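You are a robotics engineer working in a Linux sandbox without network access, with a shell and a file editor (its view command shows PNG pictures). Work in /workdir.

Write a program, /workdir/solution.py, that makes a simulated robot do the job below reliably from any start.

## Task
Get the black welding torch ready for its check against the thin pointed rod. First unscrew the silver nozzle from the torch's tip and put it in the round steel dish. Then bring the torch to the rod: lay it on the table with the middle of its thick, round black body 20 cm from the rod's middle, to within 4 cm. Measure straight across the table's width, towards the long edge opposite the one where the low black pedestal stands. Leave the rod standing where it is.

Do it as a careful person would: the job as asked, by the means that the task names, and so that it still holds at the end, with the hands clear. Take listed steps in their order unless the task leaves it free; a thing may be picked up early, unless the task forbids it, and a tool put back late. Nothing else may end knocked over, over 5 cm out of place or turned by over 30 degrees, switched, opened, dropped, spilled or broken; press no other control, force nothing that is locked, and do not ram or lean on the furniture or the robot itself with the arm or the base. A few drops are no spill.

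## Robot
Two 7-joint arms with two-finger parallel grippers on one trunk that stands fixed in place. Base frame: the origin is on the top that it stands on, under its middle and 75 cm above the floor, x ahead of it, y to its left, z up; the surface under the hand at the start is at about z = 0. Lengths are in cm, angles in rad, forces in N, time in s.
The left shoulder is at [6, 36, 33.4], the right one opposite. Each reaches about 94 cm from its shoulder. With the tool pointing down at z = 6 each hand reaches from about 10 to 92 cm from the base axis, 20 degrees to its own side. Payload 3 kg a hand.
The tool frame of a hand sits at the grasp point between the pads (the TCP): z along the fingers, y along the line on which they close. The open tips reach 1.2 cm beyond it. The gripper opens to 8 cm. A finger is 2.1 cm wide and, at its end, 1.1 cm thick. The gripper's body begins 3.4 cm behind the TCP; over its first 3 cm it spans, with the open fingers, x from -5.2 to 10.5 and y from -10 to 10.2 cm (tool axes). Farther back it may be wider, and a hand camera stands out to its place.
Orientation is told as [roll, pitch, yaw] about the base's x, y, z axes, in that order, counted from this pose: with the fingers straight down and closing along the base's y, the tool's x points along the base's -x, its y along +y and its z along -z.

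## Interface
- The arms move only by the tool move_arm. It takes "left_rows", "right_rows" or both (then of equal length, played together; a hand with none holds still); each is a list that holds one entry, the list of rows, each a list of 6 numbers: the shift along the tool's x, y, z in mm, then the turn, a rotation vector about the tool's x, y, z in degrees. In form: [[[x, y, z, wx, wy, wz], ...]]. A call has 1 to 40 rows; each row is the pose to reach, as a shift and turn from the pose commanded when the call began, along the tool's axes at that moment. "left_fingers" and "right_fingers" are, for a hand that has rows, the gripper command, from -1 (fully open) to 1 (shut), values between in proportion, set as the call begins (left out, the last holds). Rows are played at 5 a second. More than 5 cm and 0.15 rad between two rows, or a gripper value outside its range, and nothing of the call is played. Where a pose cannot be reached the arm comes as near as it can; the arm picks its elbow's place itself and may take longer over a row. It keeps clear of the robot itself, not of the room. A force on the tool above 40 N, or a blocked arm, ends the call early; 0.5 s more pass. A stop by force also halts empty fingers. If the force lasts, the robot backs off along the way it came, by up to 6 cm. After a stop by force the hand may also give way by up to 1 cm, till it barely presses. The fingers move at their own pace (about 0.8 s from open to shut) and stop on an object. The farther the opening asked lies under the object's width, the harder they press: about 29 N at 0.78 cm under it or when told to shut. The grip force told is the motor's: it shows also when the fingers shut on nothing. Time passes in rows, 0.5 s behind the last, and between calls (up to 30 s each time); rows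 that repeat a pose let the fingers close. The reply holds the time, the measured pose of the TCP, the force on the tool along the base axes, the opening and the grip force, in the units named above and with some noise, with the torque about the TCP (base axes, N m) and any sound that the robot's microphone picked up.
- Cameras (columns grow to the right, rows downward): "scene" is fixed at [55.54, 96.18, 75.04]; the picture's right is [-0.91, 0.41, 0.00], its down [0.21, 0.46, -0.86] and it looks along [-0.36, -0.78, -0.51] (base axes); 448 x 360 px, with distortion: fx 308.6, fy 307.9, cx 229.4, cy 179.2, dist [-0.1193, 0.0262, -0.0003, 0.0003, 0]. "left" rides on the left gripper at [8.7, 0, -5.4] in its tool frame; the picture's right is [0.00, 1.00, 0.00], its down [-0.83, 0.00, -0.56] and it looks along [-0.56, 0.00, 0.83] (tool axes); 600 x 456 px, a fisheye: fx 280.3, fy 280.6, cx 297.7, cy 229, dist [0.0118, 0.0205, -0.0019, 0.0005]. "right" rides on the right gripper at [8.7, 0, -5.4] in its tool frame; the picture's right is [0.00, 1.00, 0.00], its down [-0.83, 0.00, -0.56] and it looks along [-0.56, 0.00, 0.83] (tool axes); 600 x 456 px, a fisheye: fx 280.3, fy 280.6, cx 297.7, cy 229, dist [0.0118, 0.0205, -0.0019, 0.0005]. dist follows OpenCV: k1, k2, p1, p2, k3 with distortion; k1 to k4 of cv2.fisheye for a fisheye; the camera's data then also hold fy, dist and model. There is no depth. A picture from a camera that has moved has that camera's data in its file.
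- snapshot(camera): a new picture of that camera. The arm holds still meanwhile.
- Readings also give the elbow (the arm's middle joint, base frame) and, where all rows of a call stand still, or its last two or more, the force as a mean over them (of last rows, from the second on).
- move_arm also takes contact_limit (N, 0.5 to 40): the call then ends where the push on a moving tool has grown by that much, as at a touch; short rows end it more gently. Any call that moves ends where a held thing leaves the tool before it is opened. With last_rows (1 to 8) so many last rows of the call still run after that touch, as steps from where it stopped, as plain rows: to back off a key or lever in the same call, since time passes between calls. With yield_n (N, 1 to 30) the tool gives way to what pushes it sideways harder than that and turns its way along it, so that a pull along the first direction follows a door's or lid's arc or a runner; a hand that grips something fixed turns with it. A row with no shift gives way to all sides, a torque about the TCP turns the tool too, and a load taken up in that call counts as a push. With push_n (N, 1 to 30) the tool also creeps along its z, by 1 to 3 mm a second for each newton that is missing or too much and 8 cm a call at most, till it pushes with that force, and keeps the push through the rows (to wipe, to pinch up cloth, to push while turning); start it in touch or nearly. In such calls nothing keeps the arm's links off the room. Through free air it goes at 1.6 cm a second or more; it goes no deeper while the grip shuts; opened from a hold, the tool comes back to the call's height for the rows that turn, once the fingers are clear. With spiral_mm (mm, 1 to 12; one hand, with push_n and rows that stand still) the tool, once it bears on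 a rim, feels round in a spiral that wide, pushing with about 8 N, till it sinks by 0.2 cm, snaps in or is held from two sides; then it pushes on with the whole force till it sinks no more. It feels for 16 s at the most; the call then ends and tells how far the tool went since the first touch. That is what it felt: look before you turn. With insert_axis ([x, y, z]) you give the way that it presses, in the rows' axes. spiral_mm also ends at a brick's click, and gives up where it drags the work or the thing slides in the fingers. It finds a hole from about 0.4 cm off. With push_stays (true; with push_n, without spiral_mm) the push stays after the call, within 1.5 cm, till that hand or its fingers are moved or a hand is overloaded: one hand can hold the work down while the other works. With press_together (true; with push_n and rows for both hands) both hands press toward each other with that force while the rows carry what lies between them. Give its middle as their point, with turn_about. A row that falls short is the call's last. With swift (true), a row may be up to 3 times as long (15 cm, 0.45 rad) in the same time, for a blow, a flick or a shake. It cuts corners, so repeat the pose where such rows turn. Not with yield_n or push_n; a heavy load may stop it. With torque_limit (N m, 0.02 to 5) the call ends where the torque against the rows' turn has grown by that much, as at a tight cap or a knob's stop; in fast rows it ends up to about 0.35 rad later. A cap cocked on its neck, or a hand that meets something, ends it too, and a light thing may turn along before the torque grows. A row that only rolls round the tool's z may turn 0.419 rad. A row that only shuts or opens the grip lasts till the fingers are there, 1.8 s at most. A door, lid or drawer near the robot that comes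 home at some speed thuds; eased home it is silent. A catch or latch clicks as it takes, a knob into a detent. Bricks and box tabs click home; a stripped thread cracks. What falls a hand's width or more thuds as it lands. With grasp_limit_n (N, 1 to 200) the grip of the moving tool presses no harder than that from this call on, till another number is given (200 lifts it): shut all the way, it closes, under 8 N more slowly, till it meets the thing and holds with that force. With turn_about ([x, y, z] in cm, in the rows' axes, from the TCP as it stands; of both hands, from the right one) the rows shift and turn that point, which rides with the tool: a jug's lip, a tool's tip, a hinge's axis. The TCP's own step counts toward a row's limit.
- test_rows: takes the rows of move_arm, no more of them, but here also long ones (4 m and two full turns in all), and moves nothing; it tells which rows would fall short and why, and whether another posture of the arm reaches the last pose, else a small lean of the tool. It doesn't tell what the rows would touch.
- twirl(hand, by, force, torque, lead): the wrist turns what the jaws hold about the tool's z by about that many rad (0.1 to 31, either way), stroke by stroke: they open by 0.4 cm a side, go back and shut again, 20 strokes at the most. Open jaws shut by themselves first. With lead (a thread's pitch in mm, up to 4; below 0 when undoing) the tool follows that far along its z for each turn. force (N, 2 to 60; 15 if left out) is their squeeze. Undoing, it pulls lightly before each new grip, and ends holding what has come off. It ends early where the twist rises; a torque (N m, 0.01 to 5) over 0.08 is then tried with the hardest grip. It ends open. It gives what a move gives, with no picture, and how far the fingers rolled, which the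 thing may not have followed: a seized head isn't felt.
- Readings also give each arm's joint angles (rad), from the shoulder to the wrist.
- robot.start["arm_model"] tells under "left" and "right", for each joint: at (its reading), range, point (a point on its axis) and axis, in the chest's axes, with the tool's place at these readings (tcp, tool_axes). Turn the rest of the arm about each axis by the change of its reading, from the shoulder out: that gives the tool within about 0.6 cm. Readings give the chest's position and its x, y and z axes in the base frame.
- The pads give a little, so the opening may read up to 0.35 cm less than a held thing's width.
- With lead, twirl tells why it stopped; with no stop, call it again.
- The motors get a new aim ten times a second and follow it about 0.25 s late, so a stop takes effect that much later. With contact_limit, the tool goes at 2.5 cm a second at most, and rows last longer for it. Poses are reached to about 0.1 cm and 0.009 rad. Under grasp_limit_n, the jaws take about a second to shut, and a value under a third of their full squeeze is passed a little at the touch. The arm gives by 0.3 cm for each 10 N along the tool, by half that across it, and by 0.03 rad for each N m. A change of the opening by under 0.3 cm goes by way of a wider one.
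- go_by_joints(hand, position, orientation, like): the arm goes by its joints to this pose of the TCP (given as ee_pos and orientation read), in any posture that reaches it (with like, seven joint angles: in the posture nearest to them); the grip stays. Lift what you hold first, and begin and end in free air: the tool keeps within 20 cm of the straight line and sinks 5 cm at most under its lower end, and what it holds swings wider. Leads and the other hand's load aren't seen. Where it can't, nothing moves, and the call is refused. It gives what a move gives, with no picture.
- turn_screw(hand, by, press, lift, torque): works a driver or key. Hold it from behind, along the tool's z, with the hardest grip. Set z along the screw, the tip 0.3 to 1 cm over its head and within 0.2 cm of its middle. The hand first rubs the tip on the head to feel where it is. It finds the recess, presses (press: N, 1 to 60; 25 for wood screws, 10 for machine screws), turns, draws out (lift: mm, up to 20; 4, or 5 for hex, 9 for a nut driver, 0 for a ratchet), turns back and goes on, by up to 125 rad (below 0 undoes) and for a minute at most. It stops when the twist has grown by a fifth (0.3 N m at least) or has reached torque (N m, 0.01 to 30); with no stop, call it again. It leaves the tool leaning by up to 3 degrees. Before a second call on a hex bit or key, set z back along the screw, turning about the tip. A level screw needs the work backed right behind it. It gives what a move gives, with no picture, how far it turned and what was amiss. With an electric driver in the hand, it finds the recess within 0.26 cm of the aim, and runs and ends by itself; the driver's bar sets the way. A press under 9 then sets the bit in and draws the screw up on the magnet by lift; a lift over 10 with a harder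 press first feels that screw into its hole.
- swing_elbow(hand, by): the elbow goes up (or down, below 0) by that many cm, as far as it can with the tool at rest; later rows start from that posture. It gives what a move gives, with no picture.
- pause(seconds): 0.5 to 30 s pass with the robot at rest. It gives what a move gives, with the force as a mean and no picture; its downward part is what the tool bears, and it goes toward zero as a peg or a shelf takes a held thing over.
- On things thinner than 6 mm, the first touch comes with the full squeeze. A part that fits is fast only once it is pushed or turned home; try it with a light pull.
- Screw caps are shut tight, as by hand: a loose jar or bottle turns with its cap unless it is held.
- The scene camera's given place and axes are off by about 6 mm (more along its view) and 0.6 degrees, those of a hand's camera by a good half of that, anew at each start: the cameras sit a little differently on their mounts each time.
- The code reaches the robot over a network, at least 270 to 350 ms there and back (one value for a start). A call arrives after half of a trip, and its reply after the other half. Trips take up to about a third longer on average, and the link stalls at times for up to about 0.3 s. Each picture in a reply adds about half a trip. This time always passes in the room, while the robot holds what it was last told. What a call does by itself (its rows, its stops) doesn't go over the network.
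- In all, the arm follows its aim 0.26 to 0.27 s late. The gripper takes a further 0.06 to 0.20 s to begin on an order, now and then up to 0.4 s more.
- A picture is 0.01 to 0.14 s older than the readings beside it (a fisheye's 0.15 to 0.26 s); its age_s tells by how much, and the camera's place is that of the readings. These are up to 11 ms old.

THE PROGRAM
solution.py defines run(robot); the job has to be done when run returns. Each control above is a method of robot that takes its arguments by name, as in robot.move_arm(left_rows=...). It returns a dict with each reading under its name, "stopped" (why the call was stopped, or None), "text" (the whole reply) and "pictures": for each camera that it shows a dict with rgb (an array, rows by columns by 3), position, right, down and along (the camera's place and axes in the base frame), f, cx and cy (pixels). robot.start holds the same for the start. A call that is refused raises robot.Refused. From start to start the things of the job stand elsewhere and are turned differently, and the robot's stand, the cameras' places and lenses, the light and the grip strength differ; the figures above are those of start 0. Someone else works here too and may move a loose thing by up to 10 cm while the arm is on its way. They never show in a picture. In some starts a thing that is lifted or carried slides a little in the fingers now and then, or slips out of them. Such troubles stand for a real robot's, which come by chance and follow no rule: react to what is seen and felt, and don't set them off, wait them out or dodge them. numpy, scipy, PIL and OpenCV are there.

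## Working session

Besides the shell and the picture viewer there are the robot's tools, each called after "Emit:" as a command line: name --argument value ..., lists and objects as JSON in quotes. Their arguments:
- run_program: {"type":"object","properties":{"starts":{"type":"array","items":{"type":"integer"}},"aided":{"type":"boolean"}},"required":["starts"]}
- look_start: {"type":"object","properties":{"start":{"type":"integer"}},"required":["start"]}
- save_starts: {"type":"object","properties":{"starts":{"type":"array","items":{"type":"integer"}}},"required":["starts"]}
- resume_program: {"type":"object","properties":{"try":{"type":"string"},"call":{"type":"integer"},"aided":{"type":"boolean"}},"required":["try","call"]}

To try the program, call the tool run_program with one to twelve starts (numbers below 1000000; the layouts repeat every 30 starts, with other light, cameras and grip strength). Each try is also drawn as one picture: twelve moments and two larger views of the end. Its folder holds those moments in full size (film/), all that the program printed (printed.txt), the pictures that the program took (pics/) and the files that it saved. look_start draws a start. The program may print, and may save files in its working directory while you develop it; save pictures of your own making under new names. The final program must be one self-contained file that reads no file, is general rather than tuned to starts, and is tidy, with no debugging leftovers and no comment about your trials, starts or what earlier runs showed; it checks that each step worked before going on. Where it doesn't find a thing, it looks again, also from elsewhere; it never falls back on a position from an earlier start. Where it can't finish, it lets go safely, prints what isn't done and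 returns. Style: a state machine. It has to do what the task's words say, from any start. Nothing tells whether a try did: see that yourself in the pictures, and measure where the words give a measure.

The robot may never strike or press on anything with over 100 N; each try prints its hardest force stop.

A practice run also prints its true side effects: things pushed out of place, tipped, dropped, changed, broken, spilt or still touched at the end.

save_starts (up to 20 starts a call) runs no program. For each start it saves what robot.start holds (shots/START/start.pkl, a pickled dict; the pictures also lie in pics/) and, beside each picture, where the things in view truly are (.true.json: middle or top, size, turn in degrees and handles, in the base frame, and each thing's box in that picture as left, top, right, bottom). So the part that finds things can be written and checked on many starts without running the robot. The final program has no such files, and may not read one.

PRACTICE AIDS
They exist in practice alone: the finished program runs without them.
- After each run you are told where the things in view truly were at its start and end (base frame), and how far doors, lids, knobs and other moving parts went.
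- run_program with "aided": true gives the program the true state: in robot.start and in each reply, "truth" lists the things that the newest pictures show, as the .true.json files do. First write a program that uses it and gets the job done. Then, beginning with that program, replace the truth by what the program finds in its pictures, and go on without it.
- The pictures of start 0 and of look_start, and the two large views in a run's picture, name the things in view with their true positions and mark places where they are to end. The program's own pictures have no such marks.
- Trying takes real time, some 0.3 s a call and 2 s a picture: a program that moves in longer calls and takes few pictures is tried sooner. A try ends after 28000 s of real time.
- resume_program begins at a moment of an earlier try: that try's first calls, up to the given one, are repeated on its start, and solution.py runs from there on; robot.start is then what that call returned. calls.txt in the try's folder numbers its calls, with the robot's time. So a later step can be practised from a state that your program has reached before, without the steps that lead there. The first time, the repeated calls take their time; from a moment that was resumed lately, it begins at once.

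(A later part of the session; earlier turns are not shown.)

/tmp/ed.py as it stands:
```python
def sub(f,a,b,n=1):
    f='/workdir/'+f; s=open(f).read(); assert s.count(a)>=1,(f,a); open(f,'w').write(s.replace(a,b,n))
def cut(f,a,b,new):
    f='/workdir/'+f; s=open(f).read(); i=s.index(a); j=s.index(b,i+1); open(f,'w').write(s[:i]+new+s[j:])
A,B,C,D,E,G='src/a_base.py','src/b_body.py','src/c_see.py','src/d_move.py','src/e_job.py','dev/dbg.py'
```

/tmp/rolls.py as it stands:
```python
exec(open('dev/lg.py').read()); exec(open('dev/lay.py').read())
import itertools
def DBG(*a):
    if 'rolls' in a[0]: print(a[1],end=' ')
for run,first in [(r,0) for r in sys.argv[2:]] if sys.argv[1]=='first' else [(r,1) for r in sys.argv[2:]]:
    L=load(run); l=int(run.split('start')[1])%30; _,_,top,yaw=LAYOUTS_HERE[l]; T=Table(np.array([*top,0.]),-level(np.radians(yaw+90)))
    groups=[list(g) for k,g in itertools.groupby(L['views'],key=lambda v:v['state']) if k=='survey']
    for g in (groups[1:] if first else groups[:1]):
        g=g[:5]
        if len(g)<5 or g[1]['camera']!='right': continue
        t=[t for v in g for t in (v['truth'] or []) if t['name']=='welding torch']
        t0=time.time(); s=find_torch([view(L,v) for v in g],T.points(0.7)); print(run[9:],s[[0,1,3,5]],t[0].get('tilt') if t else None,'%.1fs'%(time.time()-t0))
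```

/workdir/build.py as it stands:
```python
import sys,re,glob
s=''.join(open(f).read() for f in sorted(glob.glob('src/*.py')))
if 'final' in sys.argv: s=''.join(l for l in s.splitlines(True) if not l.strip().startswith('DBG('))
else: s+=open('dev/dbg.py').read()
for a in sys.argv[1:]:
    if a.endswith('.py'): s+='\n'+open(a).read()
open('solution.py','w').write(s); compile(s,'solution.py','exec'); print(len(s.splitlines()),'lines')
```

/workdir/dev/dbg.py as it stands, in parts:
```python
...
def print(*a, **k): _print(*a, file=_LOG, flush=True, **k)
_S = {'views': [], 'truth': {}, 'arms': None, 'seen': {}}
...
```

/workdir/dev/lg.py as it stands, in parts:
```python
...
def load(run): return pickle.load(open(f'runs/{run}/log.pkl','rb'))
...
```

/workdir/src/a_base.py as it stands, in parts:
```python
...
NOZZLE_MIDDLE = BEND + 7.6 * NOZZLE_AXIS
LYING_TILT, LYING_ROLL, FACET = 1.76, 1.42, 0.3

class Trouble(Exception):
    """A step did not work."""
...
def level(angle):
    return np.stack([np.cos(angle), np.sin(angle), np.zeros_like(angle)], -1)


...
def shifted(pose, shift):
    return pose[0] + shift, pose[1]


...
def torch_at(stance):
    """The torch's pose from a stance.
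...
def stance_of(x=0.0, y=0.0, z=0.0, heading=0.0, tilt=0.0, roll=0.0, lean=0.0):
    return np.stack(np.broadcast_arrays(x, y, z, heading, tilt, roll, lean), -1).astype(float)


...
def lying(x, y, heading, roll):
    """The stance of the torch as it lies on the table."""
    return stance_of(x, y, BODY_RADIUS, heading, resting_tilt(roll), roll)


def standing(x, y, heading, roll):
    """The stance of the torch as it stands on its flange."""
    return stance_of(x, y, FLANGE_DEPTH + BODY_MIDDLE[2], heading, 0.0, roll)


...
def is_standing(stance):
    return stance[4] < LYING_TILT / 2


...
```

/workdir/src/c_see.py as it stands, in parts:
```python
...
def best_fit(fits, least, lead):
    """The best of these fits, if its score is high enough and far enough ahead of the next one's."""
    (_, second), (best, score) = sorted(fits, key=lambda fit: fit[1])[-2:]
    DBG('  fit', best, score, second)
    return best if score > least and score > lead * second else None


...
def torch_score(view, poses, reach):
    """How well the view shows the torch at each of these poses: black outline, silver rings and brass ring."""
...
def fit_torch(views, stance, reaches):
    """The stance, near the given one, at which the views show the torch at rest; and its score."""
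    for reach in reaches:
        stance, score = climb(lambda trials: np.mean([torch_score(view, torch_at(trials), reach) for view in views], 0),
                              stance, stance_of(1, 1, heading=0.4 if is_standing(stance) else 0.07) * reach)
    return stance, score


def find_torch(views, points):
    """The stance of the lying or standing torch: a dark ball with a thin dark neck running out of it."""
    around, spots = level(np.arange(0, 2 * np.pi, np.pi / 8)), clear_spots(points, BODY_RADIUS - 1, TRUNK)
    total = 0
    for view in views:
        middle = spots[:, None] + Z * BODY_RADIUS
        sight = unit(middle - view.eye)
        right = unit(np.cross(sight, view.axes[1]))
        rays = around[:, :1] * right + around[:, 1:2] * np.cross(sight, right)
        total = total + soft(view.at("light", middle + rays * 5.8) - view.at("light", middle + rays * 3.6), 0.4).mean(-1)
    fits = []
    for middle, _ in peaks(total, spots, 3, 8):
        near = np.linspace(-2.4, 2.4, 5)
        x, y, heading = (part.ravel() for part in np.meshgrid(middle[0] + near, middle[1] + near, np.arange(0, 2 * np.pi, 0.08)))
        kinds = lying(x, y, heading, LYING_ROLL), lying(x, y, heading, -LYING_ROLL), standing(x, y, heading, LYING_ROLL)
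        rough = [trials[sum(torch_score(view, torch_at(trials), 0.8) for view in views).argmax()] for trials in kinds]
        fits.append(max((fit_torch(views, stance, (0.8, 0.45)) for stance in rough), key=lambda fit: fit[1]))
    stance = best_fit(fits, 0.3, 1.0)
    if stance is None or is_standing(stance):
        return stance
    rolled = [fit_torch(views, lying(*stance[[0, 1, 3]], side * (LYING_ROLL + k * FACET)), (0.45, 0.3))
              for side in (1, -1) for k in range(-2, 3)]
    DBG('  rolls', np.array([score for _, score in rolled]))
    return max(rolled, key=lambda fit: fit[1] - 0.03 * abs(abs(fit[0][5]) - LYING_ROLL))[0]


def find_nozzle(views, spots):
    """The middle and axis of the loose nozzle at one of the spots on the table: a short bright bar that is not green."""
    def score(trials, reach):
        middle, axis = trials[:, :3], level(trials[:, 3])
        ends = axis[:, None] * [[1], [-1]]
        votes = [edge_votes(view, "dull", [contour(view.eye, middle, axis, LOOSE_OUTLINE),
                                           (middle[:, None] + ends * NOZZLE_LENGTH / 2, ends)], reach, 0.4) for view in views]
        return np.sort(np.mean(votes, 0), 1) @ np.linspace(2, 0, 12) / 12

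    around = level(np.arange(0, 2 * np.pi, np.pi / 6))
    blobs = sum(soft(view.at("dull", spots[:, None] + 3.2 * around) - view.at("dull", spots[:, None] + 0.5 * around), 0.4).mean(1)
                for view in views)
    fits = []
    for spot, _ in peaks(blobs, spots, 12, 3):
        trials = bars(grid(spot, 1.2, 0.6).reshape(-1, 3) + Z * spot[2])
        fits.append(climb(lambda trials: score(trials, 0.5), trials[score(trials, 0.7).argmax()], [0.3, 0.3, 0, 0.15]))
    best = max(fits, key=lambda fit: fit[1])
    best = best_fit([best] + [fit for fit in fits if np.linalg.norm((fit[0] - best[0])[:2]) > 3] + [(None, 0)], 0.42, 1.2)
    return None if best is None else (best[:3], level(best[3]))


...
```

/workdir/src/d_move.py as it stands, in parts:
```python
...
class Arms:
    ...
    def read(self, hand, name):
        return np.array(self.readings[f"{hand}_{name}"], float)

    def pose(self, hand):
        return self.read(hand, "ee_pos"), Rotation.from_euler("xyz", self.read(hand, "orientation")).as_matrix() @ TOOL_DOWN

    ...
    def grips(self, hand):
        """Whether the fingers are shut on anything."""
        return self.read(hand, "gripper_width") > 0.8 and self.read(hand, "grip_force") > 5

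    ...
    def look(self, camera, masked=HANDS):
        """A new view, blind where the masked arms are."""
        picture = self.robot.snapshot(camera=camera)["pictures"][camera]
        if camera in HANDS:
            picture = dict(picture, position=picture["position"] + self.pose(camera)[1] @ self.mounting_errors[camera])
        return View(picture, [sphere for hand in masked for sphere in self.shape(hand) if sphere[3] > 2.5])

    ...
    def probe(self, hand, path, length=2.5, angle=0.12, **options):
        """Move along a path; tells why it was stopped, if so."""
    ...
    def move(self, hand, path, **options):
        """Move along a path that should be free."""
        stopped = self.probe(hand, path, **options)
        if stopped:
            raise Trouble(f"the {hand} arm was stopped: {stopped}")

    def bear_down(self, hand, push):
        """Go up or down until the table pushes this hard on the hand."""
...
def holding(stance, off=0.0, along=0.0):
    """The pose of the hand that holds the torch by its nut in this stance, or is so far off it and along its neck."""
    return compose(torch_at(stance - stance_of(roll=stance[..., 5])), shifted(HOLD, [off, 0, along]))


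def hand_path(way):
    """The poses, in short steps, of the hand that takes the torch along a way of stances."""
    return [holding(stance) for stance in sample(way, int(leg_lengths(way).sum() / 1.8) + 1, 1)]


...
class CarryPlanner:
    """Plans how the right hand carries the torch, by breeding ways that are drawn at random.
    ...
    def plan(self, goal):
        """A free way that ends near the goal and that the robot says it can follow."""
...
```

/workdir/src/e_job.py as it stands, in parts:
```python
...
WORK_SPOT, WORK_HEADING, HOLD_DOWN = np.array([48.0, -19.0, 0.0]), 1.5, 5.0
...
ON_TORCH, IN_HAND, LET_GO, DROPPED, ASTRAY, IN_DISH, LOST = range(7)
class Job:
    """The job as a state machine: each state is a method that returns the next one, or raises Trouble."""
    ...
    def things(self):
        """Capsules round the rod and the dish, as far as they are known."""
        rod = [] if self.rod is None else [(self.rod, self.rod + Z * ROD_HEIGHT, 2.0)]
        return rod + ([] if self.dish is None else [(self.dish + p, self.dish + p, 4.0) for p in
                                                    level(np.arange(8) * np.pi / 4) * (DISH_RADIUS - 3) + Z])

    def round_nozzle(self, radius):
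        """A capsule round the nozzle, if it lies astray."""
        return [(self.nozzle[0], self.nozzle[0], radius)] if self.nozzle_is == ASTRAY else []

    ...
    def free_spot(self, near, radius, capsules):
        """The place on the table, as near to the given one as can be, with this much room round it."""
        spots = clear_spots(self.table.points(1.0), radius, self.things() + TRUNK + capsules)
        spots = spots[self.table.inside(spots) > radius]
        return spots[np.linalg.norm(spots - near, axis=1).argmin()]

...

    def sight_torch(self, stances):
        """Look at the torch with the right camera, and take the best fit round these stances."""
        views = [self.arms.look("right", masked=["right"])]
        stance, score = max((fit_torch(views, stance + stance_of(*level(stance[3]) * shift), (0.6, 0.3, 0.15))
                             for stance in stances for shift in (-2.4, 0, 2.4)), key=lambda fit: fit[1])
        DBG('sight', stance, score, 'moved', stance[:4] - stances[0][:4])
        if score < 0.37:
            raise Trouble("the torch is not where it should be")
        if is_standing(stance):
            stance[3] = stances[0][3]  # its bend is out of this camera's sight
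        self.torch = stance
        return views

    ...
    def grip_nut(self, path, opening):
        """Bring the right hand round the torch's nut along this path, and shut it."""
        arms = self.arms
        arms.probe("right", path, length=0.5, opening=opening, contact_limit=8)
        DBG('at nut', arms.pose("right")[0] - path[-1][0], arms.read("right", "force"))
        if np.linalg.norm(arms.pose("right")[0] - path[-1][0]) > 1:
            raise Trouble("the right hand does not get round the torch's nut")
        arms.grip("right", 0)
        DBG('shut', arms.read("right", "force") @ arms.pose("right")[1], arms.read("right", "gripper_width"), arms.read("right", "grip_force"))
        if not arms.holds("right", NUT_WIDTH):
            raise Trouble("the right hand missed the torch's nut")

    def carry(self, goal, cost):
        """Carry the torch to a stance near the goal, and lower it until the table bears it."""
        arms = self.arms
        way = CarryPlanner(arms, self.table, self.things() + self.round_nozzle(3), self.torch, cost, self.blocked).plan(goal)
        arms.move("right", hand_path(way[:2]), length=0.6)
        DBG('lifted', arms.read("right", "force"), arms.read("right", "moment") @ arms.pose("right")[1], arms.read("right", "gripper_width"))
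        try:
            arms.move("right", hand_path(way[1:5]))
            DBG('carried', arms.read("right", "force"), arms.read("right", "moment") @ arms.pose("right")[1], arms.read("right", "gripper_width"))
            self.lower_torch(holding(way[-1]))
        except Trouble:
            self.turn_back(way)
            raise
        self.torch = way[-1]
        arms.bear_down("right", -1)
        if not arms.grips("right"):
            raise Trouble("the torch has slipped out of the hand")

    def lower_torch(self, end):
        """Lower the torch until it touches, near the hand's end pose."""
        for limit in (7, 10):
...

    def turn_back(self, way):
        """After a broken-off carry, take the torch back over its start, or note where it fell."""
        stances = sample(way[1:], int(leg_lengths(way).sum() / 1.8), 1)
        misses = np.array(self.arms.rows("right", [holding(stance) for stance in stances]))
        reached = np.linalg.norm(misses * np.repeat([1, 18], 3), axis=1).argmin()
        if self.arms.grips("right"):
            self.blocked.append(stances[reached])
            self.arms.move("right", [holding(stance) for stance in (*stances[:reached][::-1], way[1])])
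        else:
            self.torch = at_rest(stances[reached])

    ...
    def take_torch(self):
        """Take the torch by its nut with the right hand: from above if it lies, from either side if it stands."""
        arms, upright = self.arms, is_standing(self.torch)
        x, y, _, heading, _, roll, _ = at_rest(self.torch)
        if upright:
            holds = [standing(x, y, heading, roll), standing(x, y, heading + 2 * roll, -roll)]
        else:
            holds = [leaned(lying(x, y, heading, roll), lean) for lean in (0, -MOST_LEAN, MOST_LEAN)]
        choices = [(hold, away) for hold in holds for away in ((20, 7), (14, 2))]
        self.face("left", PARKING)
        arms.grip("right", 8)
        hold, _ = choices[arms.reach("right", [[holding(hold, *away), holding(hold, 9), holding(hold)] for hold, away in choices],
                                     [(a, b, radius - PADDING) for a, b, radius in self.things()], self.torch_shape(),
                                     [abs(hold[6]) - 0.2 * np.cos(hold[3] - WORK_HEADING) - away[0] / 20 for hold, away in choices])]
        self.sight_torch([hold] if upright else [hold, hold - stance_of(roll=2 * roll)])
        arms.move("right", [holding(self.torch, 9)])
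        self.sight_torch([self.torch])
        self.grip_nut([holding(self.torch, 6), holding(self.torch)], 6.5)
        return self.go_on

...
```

```bash
cd /workdir && grep -h -m1 "sight" runs/0[5-7]*/log.txt | grep -c -- "-1.42"; grep -h -m1 "sight" runs/0[5-7]*/log.txt | wc -l; python3 - <<'EOF'
exec(open('/tmp/ed.py').read())
cut(C,'''        kinds = lying(x, y, heading, LYING_ROLL)''','''def find_nozzle(''','''        kinds = lying(x, y, heading, LYING_ROLL), lying(x, y, heading, -LYING_ROLL), standing(x, y, heading, LYING_ROLL)
        rough = [trials[sum(torch_score(view, torch_at(trials), 0.8) for view in views).argmax()] for trials in kinds]
        fits.append(max((fit_torch(views, stance, (0.8, 0.45)) for stance in rough), key=lambda fit: fit[1]))
    stance = best_fit(fits, 0.3, 1.0)
    if stance is None or is_standing(stance):
        return stance
    fits = [fit_torch(views, lying(*stance[[0, 1, 3]], side * roll), (0.45, 0.3))
            for side in (1, -1) for roll in (LYING_ROLL, ROLLED_OVER)]
    DBG('  rolls', np.array([score for _, score in fits]))
    return max(fits, key=lambda fit: fit[1] - 0.08 * abs(fit[0][5]))[0]


''')
sub(A,'LYING_TILT, LYING_ROLL, FACET = 1.76, 1.42, 0.3','LYING_TILT, LYING_ROLL, ROLLED_OVER = 1.76, 1.42, 1.95')
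# sighting keeps the roll
cut(E,'    def sight_torch(','        if score < 0.37','''    def sight_torch(self, expected):
        """Look at the torch with the right camera, and take the best fit round the expected stance."""
        views = [self.arms.look("right", masked=["right"])]
        stance, score = max((fit_torch(views, expected + stance_of(*level(expected[3]) * shift), (0.6, 0.3, 0.15))
                             for shift in (-2.4, 0, 2.4)), key=lambda fit: fit[1])
        DBG('sight', stance, score, 'moved', stance[:4] - expected[:4])
''')
sub(E,'stance[3] = stances[0][3]','stance[3] = expected[3]')
sub(E,'self.sight_torch([hold] if upright else [hold, hold - stance_of(roll=2 * roll)])','self.sight_torch(hold)')
sub(E,'self.sight_torch([self.torch])','self.sight_torch(self.torch)',5)
sub(E,'''        arms, upright = self.arms, is_standing(self.torch)
''','''        arms = self.arms
''')
sub(E,'        if upright:\n','        if is_standing(self.torch):\n')
cut(E,'''    def carry(self, goal, cost):''','''    def turn_back''','''    def carry(self, goal, cost):
        """Carry the torch to a stance near the goal, and lower it until the table bears it."""
        arms = self.arms
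        way = CarryPlanner(arms, self.table, self.things() + self.round_nozzle(3), self.torch, cost, self.blocked).plan(goal)
        arms.move("right", hand_path(way[:2]), length=0.6)
        DBG('lifted', arms.read("right", "force"), arms.read("right", "moment") @ arms.pose("right")[1], arms.read("right", "gripper_width"))
        try:
            arms.move("right", hand_path(way[1:5]))
            DBG('carried', arms.read("right", "force"), arms.read("right", "moment") @ arms.pose("right")[1], arms.read("right", "gripper_width"))
            arms.probe("right", [shifted(holding(way[-1]), Z * height) for height in (1, -2.5)], length=0.3, contact_limit=7)
            DBG('touched', arms.pose("right")[0] - holding(way[-1])[0], arms.read("right", "force"), arms.read("right", "gripper_width"))
            arms.bear_down("right", -1)
            if not arms.grips("right"):
                raise Trouble("the torch has slipped out of the hand")
        except Trouble:
            self.turn_back(way)
            raise
        self.torch = way[-1]

''')
sub(E,'''(*stances[:reached][::-1], way[1])])''','''(*stances[:reached][::-1], way[1])], contact_limit=15)''')
EOF
python3 /tmp/rolls.py later 072_start350; python3 /tmp/rolls.py first 068_start339 068_start334 068_start341 071_start355 071_start358 071_start354
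```

```text
0
56
[0.36 0.45 0.43 0.54] 350 [23.24  5.24  0.72 -1.95] 110 4.2s
[0.36 0.46 0.42 0.55] 350 [23.22  5.25  0.73 -1.95] 110 4.2s
[0.45 0.45 0.39 0.4 ] 339 [ 51.63 -35.69   1.96   1.42] 92 4.1s
[0.53 0.51 0.44 0.45] 334 [ 51.89 -35.46   1.96   1.42] 92 4.3s
[0.44 0.41 0.36 0.35] 341 [ 51.64 -40.37   1.97   1.42] 92 4.4s
[0.45 0.4  0.37 0.35] 355 [ 51.75 -35.57   1.95   1.42] 92 4.2s
[0.4  0.36 0.35 0.32] 358 [ 51.31 -30.52   2.     1.42] 92 4.5s
[0.45 0.34 0.38 0.3 ] 354 [ 51.76 -30.68   1.97   1.42] 92 4.5s
```

```bash
cd /workdir && cat > dev/modes.py <<'EOF'
MODES = {20: ('lay_torch', 'right', 0.75), 21: ('lay_torch', 'right', 0.2), 7: ('lay_torch', 'right', 0.85), 10: ('stand_torch', 'right', 0.7), 11: ('lay_torch', 'right', 0.55)}
EOF
python3 build.py dev/lay.py dev/modes.py dev/f4.py
```

```text
1425 lines
```

Emit:
run_program --starts '[353,344,350,381,367,370,371,332]' --aided true

```text
start 353: the program ran to its end; ended at 436 s after 182 calls; force stops 0; side effects: none; picture: runs/073_start353/film.png
truly, at the start (base frame, cm): welding torch middle [51.9, -21.4, 3.9], turned -19.0 degrees; gas nozzle middle [47.4, -5.9, 1.1], turned -19.0 degrees; steel parts dish middle [52.6, 44.2, 2.1], turned 24.0 degrees; welding table top top [30.0, 15.0, 0.0], turned -90.0 degrees; thin pointed rod middle [41.8, 9.3, 6.9], turned -78.0 degrees; contact tip middle [53.6, 41.9, 1.7], turned 114.0 degrees; contact tip middle [52.9, 43.5, 1.7], turned 119.0 degrees; contact tip middle [52.2, 45.0, 1.7], turned 124.0 degrees; contact tip middle [51.6, 46.6, 1.7], turned 129.0 degrees
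truly, at the end (base frame, cm): welding torch middle [61.9, -0.1, 3.7], turned -84.0 degrees; gas nozzle middle [55.9, 46.0, 2.4], turned 0.0 degrees; steel parts dish middle [52.6, 44.2, 2.1], turned 24.0 degrees; welding table top top [30.0, 15.0, 0.0], turned -90.0 degrees; contact tip middle [52.9, 43.5, 1.7], turned 119.0 degrees; contact tip middle [53.6, 41.9, 1.7], turned 114.0 degrees; contact tip middle [52.2, 45.0, 1.7], turned 124.0 degrees; contact tip middle [51.6, 46.6, 1.7], turned 129.0 degrees
MODE 23 None
Trouble: the right arm was stopped: stopped in row 14 (right hand): the held thing left the tool; the commande
    SOUND 146 heard: thud
Trouble: the right arm finds no free way
Trouble: the right arm finds no free way
Trouble: the right arm finds no free way
Not done: the torch does not lie at its place by the rod.

start 344: the program ran to its end; ended at 373 s after 150 calls; force stops 0; side effects: none; picture: runs/073_start344/film.png
truly, at the start (base frame, cm): welding torch middle [51.9, -26.4, 3.9], turned -19.0 degrees; gas nozzle middle [47.4, -10.9, 1.1], turned -19.0 degrees; steel parts dish middle [52.1, 45.6, 2.1], turned 154.0 degrees; welding table top top [30.0, 10.0, 0.0], turned -90.0 degrees; contact tip middle [51.0, 43.3, 1.7], turned -101.0 degrees; thin pointed rod middle [34.1, -2.2, 6.9], turned -78.0 degrees; contact tip middle [51.7, 44.8, 1.7], turned -106.0 degrees; contact tip middle [52.5, 46.3, 1.7], turned -111.0 degrees; contact tip middle [53.2, 47.8, 1.7], turned -116.0 degrees
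truly, at the end (base frame, cm): welding torch middle [20.0, 4.7, 3.8], turned -56.0 degrees; gas nozzle middle [55.4, 45.3, 2.4], turned -25.0 degrees; steel parts dish middle [52.1, 45.6, 2.1], turned 154.0 degrees; welding table top top [30.0, 10.0, 0.0], turned -90.0 degrees; thin pointed rod middle [34.1, -2.2, 6.9], turned -78.0 degrees; contact tip middle [51.0, 43.3, 1.7], turned -101.0 degrees; contact tip middle [51.7, 44.8, 1.7], turned -106.0 degrees; contact tip middle [52.5, 46.3, 1.7], turned -111.0 degrees; contact tip middle [53.2, 47.8, 1.7], turned -116.0 degrees
MODE 14 None
    check [14.62 -2.69  4.9   1.31  1.76  1.42  0.  ] [33.98 -2.28  0.  ] 0.62

start 350: the program ran to its end; ended at 532 s after 238 calls; force stops 0; side effects: none; picture: runs/073_start350/film.png
truly, at the start (base frame, cm): welding torch middle [51.9, -26.4, 3.9], turned -19.0 degrees; gas nozzle middle [47.4, -10.9, 1.1], turned -19.0 degrees; steel parts dish middle [44.3, 37.2, 2.1], turned 39.0 degrees; welding table top top [30.0, 10.0, 0.0], turned -90.0 degrees; contact tip middle [45.9, 35.3, 1.7], turned 129.0 degrees; contact tip middle [44.8, 36.6, 1.7], turned 134.0 degrees; contact tip middle [43.7, 37.9, 1.7], turned 139.0 degrees; contact tip middle [42.7, 39.2, 1.7], turned 144.0 degrees; thin pointed rod middle [39.1, 2.9, 6.9], turned -78.0 degrees
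truly, at the end (base frame, cm): welding torch middle [34.0, 19.1, 2.3], turned 151.0 degrees; gas nozzle middle [46.7, 38.8, 2.4], turned 35.0 degrees; steel parts dish middle [44.3, 37.2, 2.1], turned 39.0 degrees; welding table top top [30.0, 10.0, 0.0], turned -90.0 degrees; thin pointed rod middle [39.1, 2.9, 6.9], turned -78.0 degrees; contact tip middle [45.9, 35.3, 1.7], turned 129.0 degrees; contact tip middle [44.8, 36.6, 1.7], turned 134.0 degrees; contact tip middle [43.7, 37.9, 1.7], turned 139.0 degrees; contact tip middle [42.7, 39.2, 1.7], turned 144.0 degrees
MODE 20 ('lay_torch', 'right', 0.75)
    SOUND 166 heard: thud
Trouble: test drop
Trouble: the right hand does not get round the torch's nut
Trouble: the right hand does not get round the torch's nut
Trouble: the right hand does not get round the torch's nut
Not done: the torch does not lie at its place by the rod.

start 381: the program ran to its end; ended at 558 s after 223 calls; force stops 0; side effects: none; picture: runs/073_start381/film.png
truly, at the start (base frame, cm): welding torch middle [51.9, -26.4, 3.9], turned -19.0 degrees; gas nozzle middle [47.4, -10.9, 1.1], turned -19.0 degrees; steel parts dish middle [59.5, 38.5, 2.1], turned 75.0 degrees; welding table top top [30.0, 10.0, 0.0], turned -90.0 degrees; contact tip middle [61.9, 37.8, 1.7], turned 165.0 degrees; contact tip middle [60.3, 38.3, 1.7], turned 170.0 degrees; contact tip middle [58.6, 38.7, 1.7], turned 175.0 degrees; contact tip middle [57.0, 39.2, 1.7], turned 180.0 degrees
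truly, at the end (base frame, cm): welding torch middle [25.1, 11.7, 5.4], turned -68.0 degrees; gas nozzle middle [60.9, 41.1, 2.4], turned -104.0 degrees; steel parts dish middle [59.5, 38.5, 2.1], turned 75.0 degrees; welding table top top [30.0, 10.0, 0.0], turned -90.0 degrees; thin pointed rod middle [39.1, 3.7, 6.9], turned -78.0 degrees; contact tip middle [60.3, 38.3, 1.7], turned 170.0 degrees; contact tip middle [61.9, 37.8, 1.7], turned 165.0 degrees
MODE 21 ('lay_torch', 'right', 0.2)
Trouble: the right arm was stopped: stopped in row 5 (right hand): the held thing left the tool; the commanded
    SOUND 165 heard: thud
Trouble: test drop
Trouble: the torch is not where it should be
    check [19.39  4.23  4.9   1.17  1.76  1.42  0.  ] [39.03  3.38  0.  ] 0.69

start 367: the program ran to its end; ended at 432 s after 163 calls; force stops 0; side effects: none; picture: runs/073_start367/film.png
truly, at the start (base frame, cm): welding torch middle [51.9, -26.4, 3.9], turned -19.0 degrees; gas nozzle middle [47.4, -10.9, 1.1], turned -19.0 degrees; steel parts dish middle [55.3, 32.3, 2.1], turned 152.0 degrees; welding table top top [30.0, 10.0, 0.0], turned -90.0 degrees; thin pointed rod middle [37.5, 3.0, 6.9], turned -78.0 degrees; contact tip middle [54.1, 30.0, 1.7], turned -103.0 degrees; contact tip middle [54.9, 31.5, 1.7], turned -108.0 degrees; contact tip middle [55.7, 33.0, 1.7], turned -113.0 degrees; contact tip middle [56.5, 34.5, 1.7], turned -118.0 degrees
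truly, at the end (base frame, cm): welding torch middle [17.9, 12.1, 2.8], turned -155.0 degrees; gas nozzle middle [57.7, 31.1, 2.4], turned -30.0 degrees; steel parts dish middle [55.3, 32.3, 2.1], turned 152.0 degrees; welding table top top [30.0, 10.0, 0.0], turned -90.0 degrees; thin pointed rod middle [37.5, 3.0, 6.9], turned -78.0 degrees; contact tip middle [54.1, 30.0, 1.7], turned -103.0 degrees; contact tip middle [55.7, 33.0, 1.7], turned -113.0 degrees; contact tip middle [54.9, 31.5, 1.7], turned -108.0 degrees; contact tip middle [56.5, 34.5, 1.7], turned -118.0 degrees
MODE 7 ('lay_torch', 'right', 0.85)
    SOUND 132 heard: thud
Trouble: test drop
    check [17.86  3.27  4.9   1.21  1.69 -1.72  0.  ] [37.29  3.1   0.  ] 0.46

start 370: the program ran to its end; ended at 271 s after 107 calls; force stops 0; side effects: none; picture: runs/073_start370/film.png
truly, at the start (base frame, cm): welding torch middle [51.9, -31.4, 3.9], turned -19.0 degrees; gas nozzle middle [47.4, -15.9, 1.1], turned -19.0 degrees; steel parts dish middle [40.3, 37.4, 2.1], turned -74.0 degrees; welding table top top [30.0, 5.0, 0.0], turned -90.0 degrees; thin pointed rod middle [39.9, -1.8, 6.9], turned -78.0 degrees; contact tip middle [42.8, 38.1, 1.7], turned 31.0 degrees; contact tip middle [41.2, 37.7, 1.7], turned 26.0 degrees; contact tip middle [39.5, 37.2, 1.7], turned 21.0 degrees; contact tip middle [37.9, 36.7, 1.7], turned 16.0 degrees
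truly, at the end (base frame, cm): welding torch middle [43.6, 0.4, 2.7], turned -178.0 degrees; gas nozzle middle [55.2, 12.1, 2.0], turned -178.0 degrees; steel parts dish middle [40.3, 37.4, 2.1], turned -74.0 degrees; welding table top top [30.0, 5.0, 0.0], turned -90.0 degrees
MODE 10 ('stand_torch', 'right', 0.7)
    SOUND 21 heard: thud
Trouble: test drop
Trouble: the things of the job are not all to be seen
Trouble: the things of the job are not all to be seen
Trouble: the things of the job are not all to be seen
Not done: the nozzle is not seen in the dish.
Not done: the torch does not lie at its place by the rod.

start 371: the program ran to its end; ended at 456 s after 176 calls; force stops 0; side effects: none; picture: runs/073_start371/film.png
truly, at the start (base frame, cm): welding torch middle [51.9, -31.4, 3.9], turned -19.0 degrees; gas nozzle middle [47.4, -15.9, 1.1], turned -19.0 degrees; steel parts dish middle [50.8, 13.8, 2.1], turned -68.0 degrees; welding table top top [30.0, 5.0, 0.0], turned -90.0 degrees; contact tip middle [53.2, 14.8, 1.7], turned 37.0 degrees; contact tip middle [51.6, 14.1, 1.7], turned 32.0 degrees; contact tip middle [50.1, 13.5, 1.7], turned 27.0 degrees; contact tip middle [48.5, 12.8, 1.7], turned 22.0 degrees; thin pointed rod middle [37.6, -1.1, 6.9], turned -78.0 degrees
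truly, at the end (base frame, cm): welding torch middle [22.9, 6.5, 3.8], turned -54.0 degrees; gas nozzle middle [52.4, 11.7, 2.4], turned -66.0 degrees; steel parts dish middle [50.9, 14.1, 2.1], turned -63.0 degrees; welding table top top [30.0, 5.0, 0.0], turned -90.0 degrees; thin pointed rod middle [37.6, -1.1, 6.9], turned -78.0 degrees; contact tip middle [48.6, 12.9, 1.7], turned 26.0 degrees; contact tip middle [50.2, 13.6, 1.7], turned 31.0 degrees; contact tip middle [51.7, 14.4, 1.7], turned 35.0 degrees; contact tip middle [53.2, 15.0, 1.7], turned 41.0 degrees
MODE 11 ('lay_torch', 'right', 0.55)
    SOUND 142 heard: thud
Trouble: test drop
    check [17.86 -0.83  4.9   1.35  1.76  1.42  0.  ] [37.39 -0.75  0.  ] 0.45

start 332: the program ran to its end; ended at 434 s after 180 calls; force stops 0; side effects: torch is still touched; picture: runs/073_start332/film.png
truly, at the start (base frame, cm): welding torch middle [51.9, -26.4, 3.9], turned -19.0 degrees; gas nozzle middle [47.4, -10.9, 1.1], turned -19.0 degrees; steel parts dish middle [49.1, 41.7, 2.1], turned 82.0 degrees; welding table top top [30.0, 10.0, 0.0], turned -90.0 degrees; contact tip middle [51.6, 41.4, 1.7], turned 172.0 degrees; thin pointed rod middle [33.1, -3.0, 6.9], turned -78.0 degrees; contact tip middle [49.9, 41.6, 1.7], turned 177.0 degrees; contact tip middle [48.2, 41.8, 1.7], turned -178.0 degrees; contact tip middle [46.5, 42.1, 1.7], turned -173.0 degrees
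truly, at the end (base frame, cm): welding torch middle [5.8, 4.1, 3.9], turned -142.0 degrees; gas nozzle middle [51.0, 44.9, 2.4], turned 61.0 degrees; steel parts dish middle [49.1, 41.7, 2.1], turned 82.0 degrees; welding table top top [30.0, 10.0, 0.0], turned -90.0 degrees; contact tip middle [46.5, 42.1, 1.7], turned -173.0 degrees; contact tip middle [48.2, 41.8, 1.7], turned -178.0 degrees; contact tip middle [49.9, 41.6, 1.7], turned 177.0 degrees; contact tip middle [51.4, 40.9, 1.7], turned 172.0 degrees
MODE 2 None
    SOUND 142 heard: thud
Trouble: the right arm was stopped: stopped in row 27 (right hand): the held thing left the tool; the commande
Trouble: the right arm finds no free way
Trouble: the right arm finds no free way
Trouble: the right arm finds no free way
Not done: the torch does not lie at its place by the rod.
```

```bash
cd /workdir && python3 - <<'EOF'
import glob,re
rows=[]
for d in sorted(glob.glob('runs/06[6-9]_*')+glob.glob('runs/07*')):
    s=open(d+'/log.txt').read()
    g=re.search(r'shut \[.*\] \S+ (\S+)',s)
    if not g or '== lay_torch' not in s: continue
    a,b=s.split('== lay_torch',1); b=b.split('\n== ')[0]
    t0=re.search(r'touched \[(.*?)\]',a); t=re.search(r'touched \[(.*?)\] .* (\S+)',b); c=re.search(r'carried \[.*?\] \[(.*?)\]',b)
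    rows.append((float(g[1]),d[5:].replace('_start',':'),t0 and t0[1].split()[2],t and t[1].split()[2],c and c[1].split()[1],t and t[2],'SLIP' if 'left the tool' in b else 'test' if 'BY TEST' in b else ''))
for r in sorted(rows): print(*r,end=' | ')
EOF
echo; awk '/== lay_torch/{f=1} f' runs/073_start381/log.txt | head -0; grep -B8 -A3 "left the tool" runs/073_start381/log.txt | cut -c1-170 | head -14;  grep -B8 -A3 "left the tool" runs/073_start332/log.txt | cut -c1-170 | head -12; grep -B5 -A3 "left the tool" runs/073_start353/log.txt | cut -c1-170 | head -9
```

```text
19.8 071:355 -0.29 0.11 -0.7 3.64  | 20.1 071:353 -0.21 None None None SLIP | 20.7 072:353 -0.01 3.06 0.02 3.49 SLIP | 20.7 073:353 0.25 None None None SLIP | 21.2 071:351 -0.18 0.16 -0.74 3.64  | 21.6 071:358 -0.05 0.14 -0.72 3.65  | 22.6 066:322 -0.01 None None None  | 23.4 069:8 -0.08 0.75 -0.73 3.63  | 23.9 073:350 -0.1 None None None test | 24.3 070:345 -0.19 -0.36 -0.95 3.4  | 24.6 069:203 -0.11 0.33 -0.67 3.62  | 24.7 068:334 0.2 0.37 -0.82 3.64  | 24.7 070:350 -0.01 None None None test | 24.7 072:350 -0.03 None None None test | 25.5 068:336 -0.12 -0.22 -0.64 3.65  | 26.7 068:339 -0.04 0.11 -0.75 3.63  | 26.8 071:356 0.3 0.62 -0.76 3.61  | 26.9 070:347 -0.25 -0.5 -0.81 3.55  | 27.1 073:371 -0.05 None None None test | 28.0 070:349 -0.01 None None None test | 28.0 073:367 -0.16 None None None test | 28.1 072:349 -0.08 None None None test | 28.6 070:346 0.56 0.41 -0.74 3.64  | 28.8 070:348 -0.21 -0.32 -0.72 3.64  | 29.1 071:346 -0.01 1.24 -0.73 3.61  | 29.5 072:381 -0.25 None None None test | 29.5 073:381 0.36 None None None SLIP | 29.7 068:332 0.76 1.26 -0.8 3.63  | 29.7 073:332 -0.04 None None None SLIP | 29.8 071:332 0.54 2.31 -0.74 3.61  | 30.2 071:357 0.01 0.82 -0.73 3.62  | 30.5 072:376 -0.1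 None None None test | 33.2 066:305 0.12 -0.3 -0.65 3.6  | 35.2 068:333 -0.05 -0.06 -0.71 3.64  | 36.6 068:341 -0.12 -0.17 -0.66 3.64  | 37.3 069:11 -0.05 0.1 -0.69 3.6  | 37.9 068:342 -0.11 -0.02 -0.64 3.64  | 38.1 066:329 -0.12 0. -0.67 3.63  | 38.3 071:354 -0.25 -0.35 -0.69 3.64  | 39.9 066:313 0.09 1.33 -0.69 3.58  | 40.0 072:362 0.6 None None None test | 41.4 066:300 -0.11 -0.34 -0.67 3.61  | 41.4 068:331 0.02 1.09 -0.7 3.61  | 42.2 068:337 -0.06 -0.09 -0.67 3.62  | 42.3 068:338 0.04 1.32 -0.75 3.61  | 42.8 070:344 0.09 1.14 -0.79 3.62  | 43.2 073:344 -0.27 0.24 -0.71 3.62  | 43.4 072:344 -0.27 None None None SLIP | 43.7 069:335 -0.05 0.04 -0.74 3.65  | 44.0 068:340 -0.01 0.11 -0.73 3.63  | 44.3 068:335 -0.11 -0.02 -0.65 3.62  | 
    reach left 6 margin 0.50 room 11.5 [-0.41  0.14  0.33  2.2  -0.06  0.82 -0.31] [-0.67 -0.84  0.79  2.38  0.66  1.69 -0.16]
    reach left 6 margin 1.16 room 11.8 [-0.68 -0.85  0.8   2.38  0.66  1.7  -0.17] [-0.32  0.27  0.55  1.48  0.06  1.96  0.23]
      fit [39.   3.4  0. ] 0.87 0.38
      fit [59.38 38.47  0.  ] 0.6 0.23
== lay_torch call 137 t 305.6
    reach left 6 margin 0.91 room 19.0 [-0.35  0.28  0.58  1.48  0.05  1.97  0.24] [-0.61 -0.05  0.37  1.97  0.28  2.04 -0.45]
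    carry [[33.3, -11.6, 13.6, 1.9, 0.7], [21.5, -5.1, 11.3, 1.7, 1.3], [19.5, 4.5, 8.4, 1.1, 1.8]] [19.41  3.38  4.9   1.17  1.77  1.42 -0.03] score -3.8 279
    test every row is i h
    stop 140 move_arm stopped in row 5 (right hand): the held thing left the tool; the commanded pose is now the
Trouble: the right arm was stopped: stopped in row 5 (right hand): the held thing left the tool; the commanded pose is now the measured one
== recover call 140 t 332.1
    back off right [2.0, 3.6, 28.9, 136.8]
    test every row is i h
    reach left 6 margin 1.16 room 11.9 [-0.68 -0.85  0.8   2.38  0.66  1.7  -0.17] [-0.39  0.29  0.64  1.48  0.04  1.96  0.25]
      fit [33.  -3.6  0. ] 0.9 0.32
      fit [49.04 41.39  0.  ] 0.89 0.21
== lay_torch call 138 t 310.1
    reach left 6 margin 0.91 room 19.0 [-0.38  0.28  0.61  1.48  0.05  1.96  0.25] [-0.61 -0.04  0.36  1.97  0.28  2.04 -0.45]
    carry [[41.8, -9.3, 19.3, 1.8, 1.1], [18.7, -13.9, 19.3, 1.7, 1.7], [17.7, -5.7, 9.8, 1.4, 1.8]] [13.6  -3.08  4.9   1.24  1.76  1.42  0.  ] score -5.17 284
    test every row is i h
    lifted [ -0.4  -0.5 -11.5] [0.03 0.11 0.06] 3.61
    stop 142 move_arm stopped in row 27 (right hand): the held thing left the tool; the commanded pose is now th
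    SOUND 142 heard: thud
Trouble: the right arm was stopped: stopped in row 27 (right hand): the held thing left the tool; the commanded pose is now the measured one
== recover call 142 t 345.4
    carry [[48.6, -11.1, 10.5, 1.3, 0.1], [19.8, 9.9, 10.5, 1.4, 0.6], [23.2, 10.1, 8.4, 1.3, 1.8]] [21.95  9.29  4.9   1.23  1.76  1.42 -0.  ] score -3.13 287
    test right hand wou (row 29: the arm would meet the other arm; short by 1.0 cm and 0.105 r
    carry [[45.6, -15.6, 10.5, 1.3, 0.6], [35.8, -7.6, 10.5, -0.7, 1.5], [27.5, 2.5, 8.4, -0.9, 1.8]] [22.27  9.08  4.9  -1.23  1.76  1.42  0.  ] score -3.13 294
    test every row is i h
    lifted [  0.1  -0.2 -12.3] [ 0.    0.09 -0.  ] 3.63
    stop 145 move_arm stopped in row 14 (right hand): the held thing left the tool; the commanded pose is now th
Trouble: the right arm was stopped: stopped in row 14 (right hand): the held thing left the tool; the commanded pose is now the measured one
== recover call 145 t 347.8
    SOUND 146 heard: thud
```

```bash
cd /workdir && cat > /tmp/calls2.py <<'EOF'
exec(open('dev/lg.py').read())
L=load(sys.argv[1]); a,b=int(sys.argv[2]),int(sys.argv[3])
for n,name,r in L['calls']:
    if a<=n<=b: print(n,name[:4],r['clock'],np.array(r['right_ee_pos']),np.array(r['right_force']),np.array(r['right_moment']),r['right_gripper_width'],r['right_grip_force'],(r['stopped'] or '')[:50])
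EOF
python3 /tmp/calls2.py 073_start381 137 143; python3 /tmp/calls2.py 073_start353 141 147;  python3 /tmp/calls2.py 073_start332 140 144; cat > dev/n1.py <<'EOF'
def stand_torch(self):
    _S['state'] = 'stand_torch'; print('== stand_torch')
    goal = standing(*self.free_spot(WORK_SPOT, 9, self.round_nozzle(13))[:2], WORK_HEADING, self.torch[5])
    self.carry(goal, lambda ends: 0.3 * np.linalg.norm((ends - goal)[:, :2], axis=1) + 20 * (1 - np.cos(ends[:, 3] - goal[3])))
    self.arms.bear_down("right", HOLD_DOWN)
    return self.meet_nozzle if self.nozzle_is == ON_TORCH else self.survey
Job.stand_torch = stand_torch
EOF
python3 build.py dev/n1.py
```

```text
138 go_b 310.1 [ 48.05 -19.29  13.26] [-1.  -5.   9.7] [0.12 0.05 0.1 ] 3.29 29.5 
140 move 332.1 [ 48.09 -19.14  14.62] [-1.8 -8.  11.7] [ 0.09 -0.01  0.  ] 0.01 23.8 stopped in row 5 (right hand): the held thing left
141 paus 334.4 [ 48.07 -19.17  14.6 ] [-1.7 -7.9 10.7] [0.05 0.02 0.  ] 0.01 24.0 
142 move 337.6 [ 48.   -19.25  14.69] [-2.6 -2.5  1.4] [-0.03  0.06  0.02] 2.43 0.9 
141 go_b 317.8 [ 48.14 -19.08  12.89] [ 1.6 -0.2  3.6] [0.06 0.04 0.01] 3.63 20.4 
144 move 344.3 [ 47.89 -18.89  16.96] [  0.1  -0.2 -12.3] [-0.09  0.    0.  ] 3.63 20.3 
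145 move 347.8 [ 46.88 -10.44  15.71] [-0.3  0.1 -0.3] [ 0.01 -0.02  0.  ] 0.0 15.6 stopped in row 14 (right hand): the held thing lef
146 paus 350.1 [ 46.88 -10.47  15.7 ] [ 0.5 -0.9 -0.3] [ 0.01 -0.01  0.01] 0.0 15.4 
147 move 352.3 [ 46.88 -10.47  15.69] [ 0.4 -0.7  0.5] [ 0.01  0.01 -0.02] 2.4 0.0 
141 move 337.8 [ 47.95 -19.02  16.96] [ -0.4  -0.5 -11.5] [-0.11  0.04 -0.06] 3.61 30.1 
142 move 345.4 [23.74 -5.85 20.22] [ 0.6 -0.9 -0.1] [-0.02 -0.03  0.02] 0.01 21.1 stopped in row 27 (right hand): the held thing lef
143 paus 347.7 [23.75 -5.87 20.19] [-0.6  0.2  0.1] [ 0.   -0.01 -0.01] 0.01 21.0 
144 move 350.0 [23.75 -5.86 20.19] [ 0.5  0.8 -0.5] [-0.01  0.03  0.  ] 2.39 0.1 
1402 lines
```

Emit:
run_program --starts '[353,332,381,344]' --aided true

```text
start 353: the program ran to its end; ended at 392 s after 172 calls; force stops 0; side effects: none; picture: runs/074_start353/film.png
truly, at the start (base frame, cm): welding torch middle [51.9, -21.4, 3.9], turned -19.0 degrees; gas nozzle middle [47.4, -5.9, 1.1], turned -19.0 degrees; steel parts dish middle [52.6, 44.2, 2.1], turned 24.0 degrees; welding table top top [30.0, 15.0, 0.0], turned -90.0 degrees; thin pointed rod middle [41.8, 9.3, 6.9], turned -78.0 degrees; contact tip middle [53.6, 41.9, 1.7], turned 114.0 degrees; contact tip middle [52.9, 43.5, 1.7], turned 119.0 degrees; contact tip middle [52.2, 45.0, 1.7], turned 124.0 degrees; contact tip middle [51.6, 46.6, 1.7], turned 129.0 degrees
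truly, at the end (base frame, cm): welding torch middle [22.4, -0.1, 3.8], turned 165.0 degrees; gas nozzle middle [55.6, 45.1, 2.4], turned 1.0 degrees; steel parts dish middle [52.6, 44.2, 2.1], turned 24.0 degrees; welding table top top [30.0, 15.0, 0.0], turned -90.0 degrees; thin pointed rod middle [41.8, 9.3, 6.9], turned -78.0 degrees; contact tip middle [53.4, 41.8, 1.7], turned 113.0 degrees; contact tip middle [52.9, 43.5, 1.7], turned 119.0 degrees; contact tip middle [52.2, 45.0, 1.7], turned 124.0 degrees; contact tip middle [51.6, 46.6, 1.7], turned 129.0 degrees
    check [21.75  9.11  4.9  -1.12  1.76  1.42  0.  ] [42.    9.55  0.  ] 0.25

start 332: the program ran to its end; ended at 462 s after 179 calls; force stops 1, the hardest at 40 N; side effects: none; picture: runs/074_start332/film.png
truly, at the start (base frame, cm): welding torch middle [51.9, -26.4, 3.9], turned -19.0 degrees; gas nozzle middle [47.4, -10.9, 1.1], turned -19.0 degrees; steel parts dish middle [49.1, 41.7, 2.1], turned 82.0 degrees; welding table top top [30.0, 10.0, 0.0], turned -90.0 degrees; contact tip middle [51.6, 41.4, 1.7], turned 172.0 degrees; thin pointed rod middle [33.1, -3.0, 6.9], turned -78.0 degrees; contact tip middle [49.9, 41.6, 1.7], turned 177.0 degrees; contact tip middle [48.2, 41.8, 1.7], turned -178.0 degrees; contact tip middle [46.5, 42.1, 1.7], turned -173.0 degrees
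truly, at the end (base frame, cm): welding torch middle [21.0, 1.3, 3.8], turned -71.0 degrees; gas nozzle middle [51.3, 45.0, 2.4], turned 58.0 degrees; steel parts dish middle [49.1, 41.7, 2.1], turned 82.0 degrees; welding table top top [30.0, 10.0, 0.0], turned -90.0 degrees; thin pointed rod middle [33.1, -3.0, 6.9], turned -78.0 degrees; contact tip middle [46.5, 42.1, 1.7], turned -173.0 degrees; contact tip middle [48.2, 41.8, 1.7], turned -178.0 degrees; contact tip middle [49.9, 41.6, 1.7], turned 177.0 degrees
Trouble: the right arm was stopped: stopped in row 39 (right hand): the force on the tool passed its limit at
    check [13.87 -4.57  4.9   1.05  1.77  1.39  0.  ] [33.14 -3.22  0.  ] 1.55

start 381: the program ran to its end; ended at 324 s after 143 calls; force stops 0; side effects: none; picture: runs/074_start381/film.png
truly, at the start (base frame, cm): welding torch middle [51.9, -26.4, 3.9], turned -19.0 degrees; gas nozzle middle [47.4, -10.9, 1.1], turned -19.0 degrees; steel parts dish middle [59.5, 38.5, 2.1], turned 75.0 degrees; welding table top top [30.0, 10.0, 0.0], turned -90.0 degrees; contact tip middle [61.9, 37.8, 1.7], turned 165.0 degrees; contact tip middle [60.3, 38.3, 1.7], turned 170.0 degrees; contact tip middle [58.6, 38.7, 1.7], turned 175.0 degrees; contact tip middle [57.0, 39.2, 1.7], turned 180.0 degrees
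truly, at the end (base frame, cm): welding torch middle [25.3, 10.3, 3.8], turned -60.0 degrees; gas nozzle middle [61.0, 41.6, 2.4], turned 75.0 degrees; steel parts dish middle [59.5, 38.5, 2.1], turned 75.0 degrees; welding table top top [30.0, 10.0, 0.0], turned -90.0 degrees; thin pointed rod middle [39.1, 3.7, 6.9], turned -78.0 degrees; contact tip middle [60.2, 38.1, 1.7], turned 169.0 degrees; contact tip middle [61.8, 37.4, 1.7], turned 164.0 degrees
    check [19.35  3.1   4.9   1.24  1.76  1.42  0.  ] [39.01  3.43  0.  ] 0.52

start 344: the program ran to its end; ended at 364 s after 157 calls; force stops 0; side effects: none; picture: runs/074_start344/film.png
truly, at the start (base frame, cm): welding torch middle [51.9, -26.4, 3.9], turned -19.0 degrees; gas nozzle middle [47.4, -10.9, 1.1], turned -19.0 degrees; steel parts dish middle [52.1, 45.6, 2.1], turned 154.0 degrees; welding table top top [30.0, 10.0, 0.0], turned -90.0 degrees; contact tip middle [51.0, 43.3, 1.7], turned -101.0 degrees; thin pointed rod middle [34.1, -2.2, 6.9], turned -78.0 degrees; contact tip middle [51.7, 44.8, 1.7], turned -106.0 degrees; contact tip middle [52.5, 46.3, 1.7], turned -111.0 degrees; contact tip middle [53.2, 47.8, 1.7], turned -116.0 degrees
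truly, at the end (base frame, cm): welding torch middle [20.3, 4.8, 3.8], turned -57.0 degrees; gas nozzle middle [54.9, 44.9, 2.4], turned -25.0 degrees; steel parts dish middle [52.2, 45.6, 2.1], turned 154.0 degrees; welding table top top [30.0, 10.0, 0.0], turned -90.0 degrees; thin pointed rod middle [34.1, -2.2, 6.9], turned -78.0 degrees; contact tip middle [51.1, 43.2, 1.7], turned -101.0 degrees; contact tip middle [51.8, 44.7, 1.7], turned -106.0 degrees; contact tip middle [52.6, 46.3, 1.7], turned -111.0 degrees; contact tip middle [53.3, 47.8, 1.7], turned -116.0 degrees
    check [14.76 -2.48  4.9   1.29  1.76  1.42  0.  ] [34.  -2.3  0. ] 0.76
```

```bash
cd /workdir && python3 - <<'EOF'
import pickle,numpy as np
for run in ('073_start381','073_start353','073_start332'):
    L=pickle.load(open(f'runs/{run}/log.pkl','rb')); last=None; out=[]
    for n,name,r in L['calls']:
        if n<20 or n>141: continue
        k=(r['right_gripper_width'],r['right_ee_pos'][2])
        if last is None or abs(k[0]-last[0])>0.06 or abs(k[1]-last[1])>0.1: out.append(f"{n}:{k[0]},{k[1]},{r['right_force']}"); last=k
    print(run,*out)
EOF
```

```text
073_start381 20:3.64,16.68,[1.1, -0.3, -13.1] 21:3.64,13.61,[-0.1, -0.3, -13.1] 24:5.23,13.59,[0.2, 0.1, -0.1] 25:5.23,12.97,[0.3, -0.3, 0.3] 26:3.5,13.01,[-4.0, -0.3, 0.8] 71:3.44,13.08,[-1.3, -2.2, 6.1] 100:3.36,13.16,[-0.8, -2.7, 6.9] 135:3.3,13.24,[-1.5, -5.4, 10.4] 140:0.01,14.62,[-1.8, -8.0, 11.7]
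073_start353 20:3.61,16.84,[0.0, 1.1, -10.4] 21:3.61,13.5,[0.0, -0.9, -13.0] 24:5.22,13.45,[0.9, -0.7, -0.4] 25:5.22,12.93,[0.7, 0.5, -0.2] 26:3.64,12.95,[-6.7, -1.0, 5.1]
073_start332 20:3.61,16.84,[0.7, 0.0, -12.7] 21:3.61,13.21,[-0.3, 1.4, -13.1] 26:5.23,13.16,[0.5, 0.8, 0.2] 28:3.61,13.07,[-4.3, 0.5, 2.0] 70:3.61,12.96,[-3.4, 1.7, 3.0] 134:3.61,12.86,[1.9, -1.0, 3.5] 141:3.61,16.96,[-0.4, -0.5, -11.5]
```

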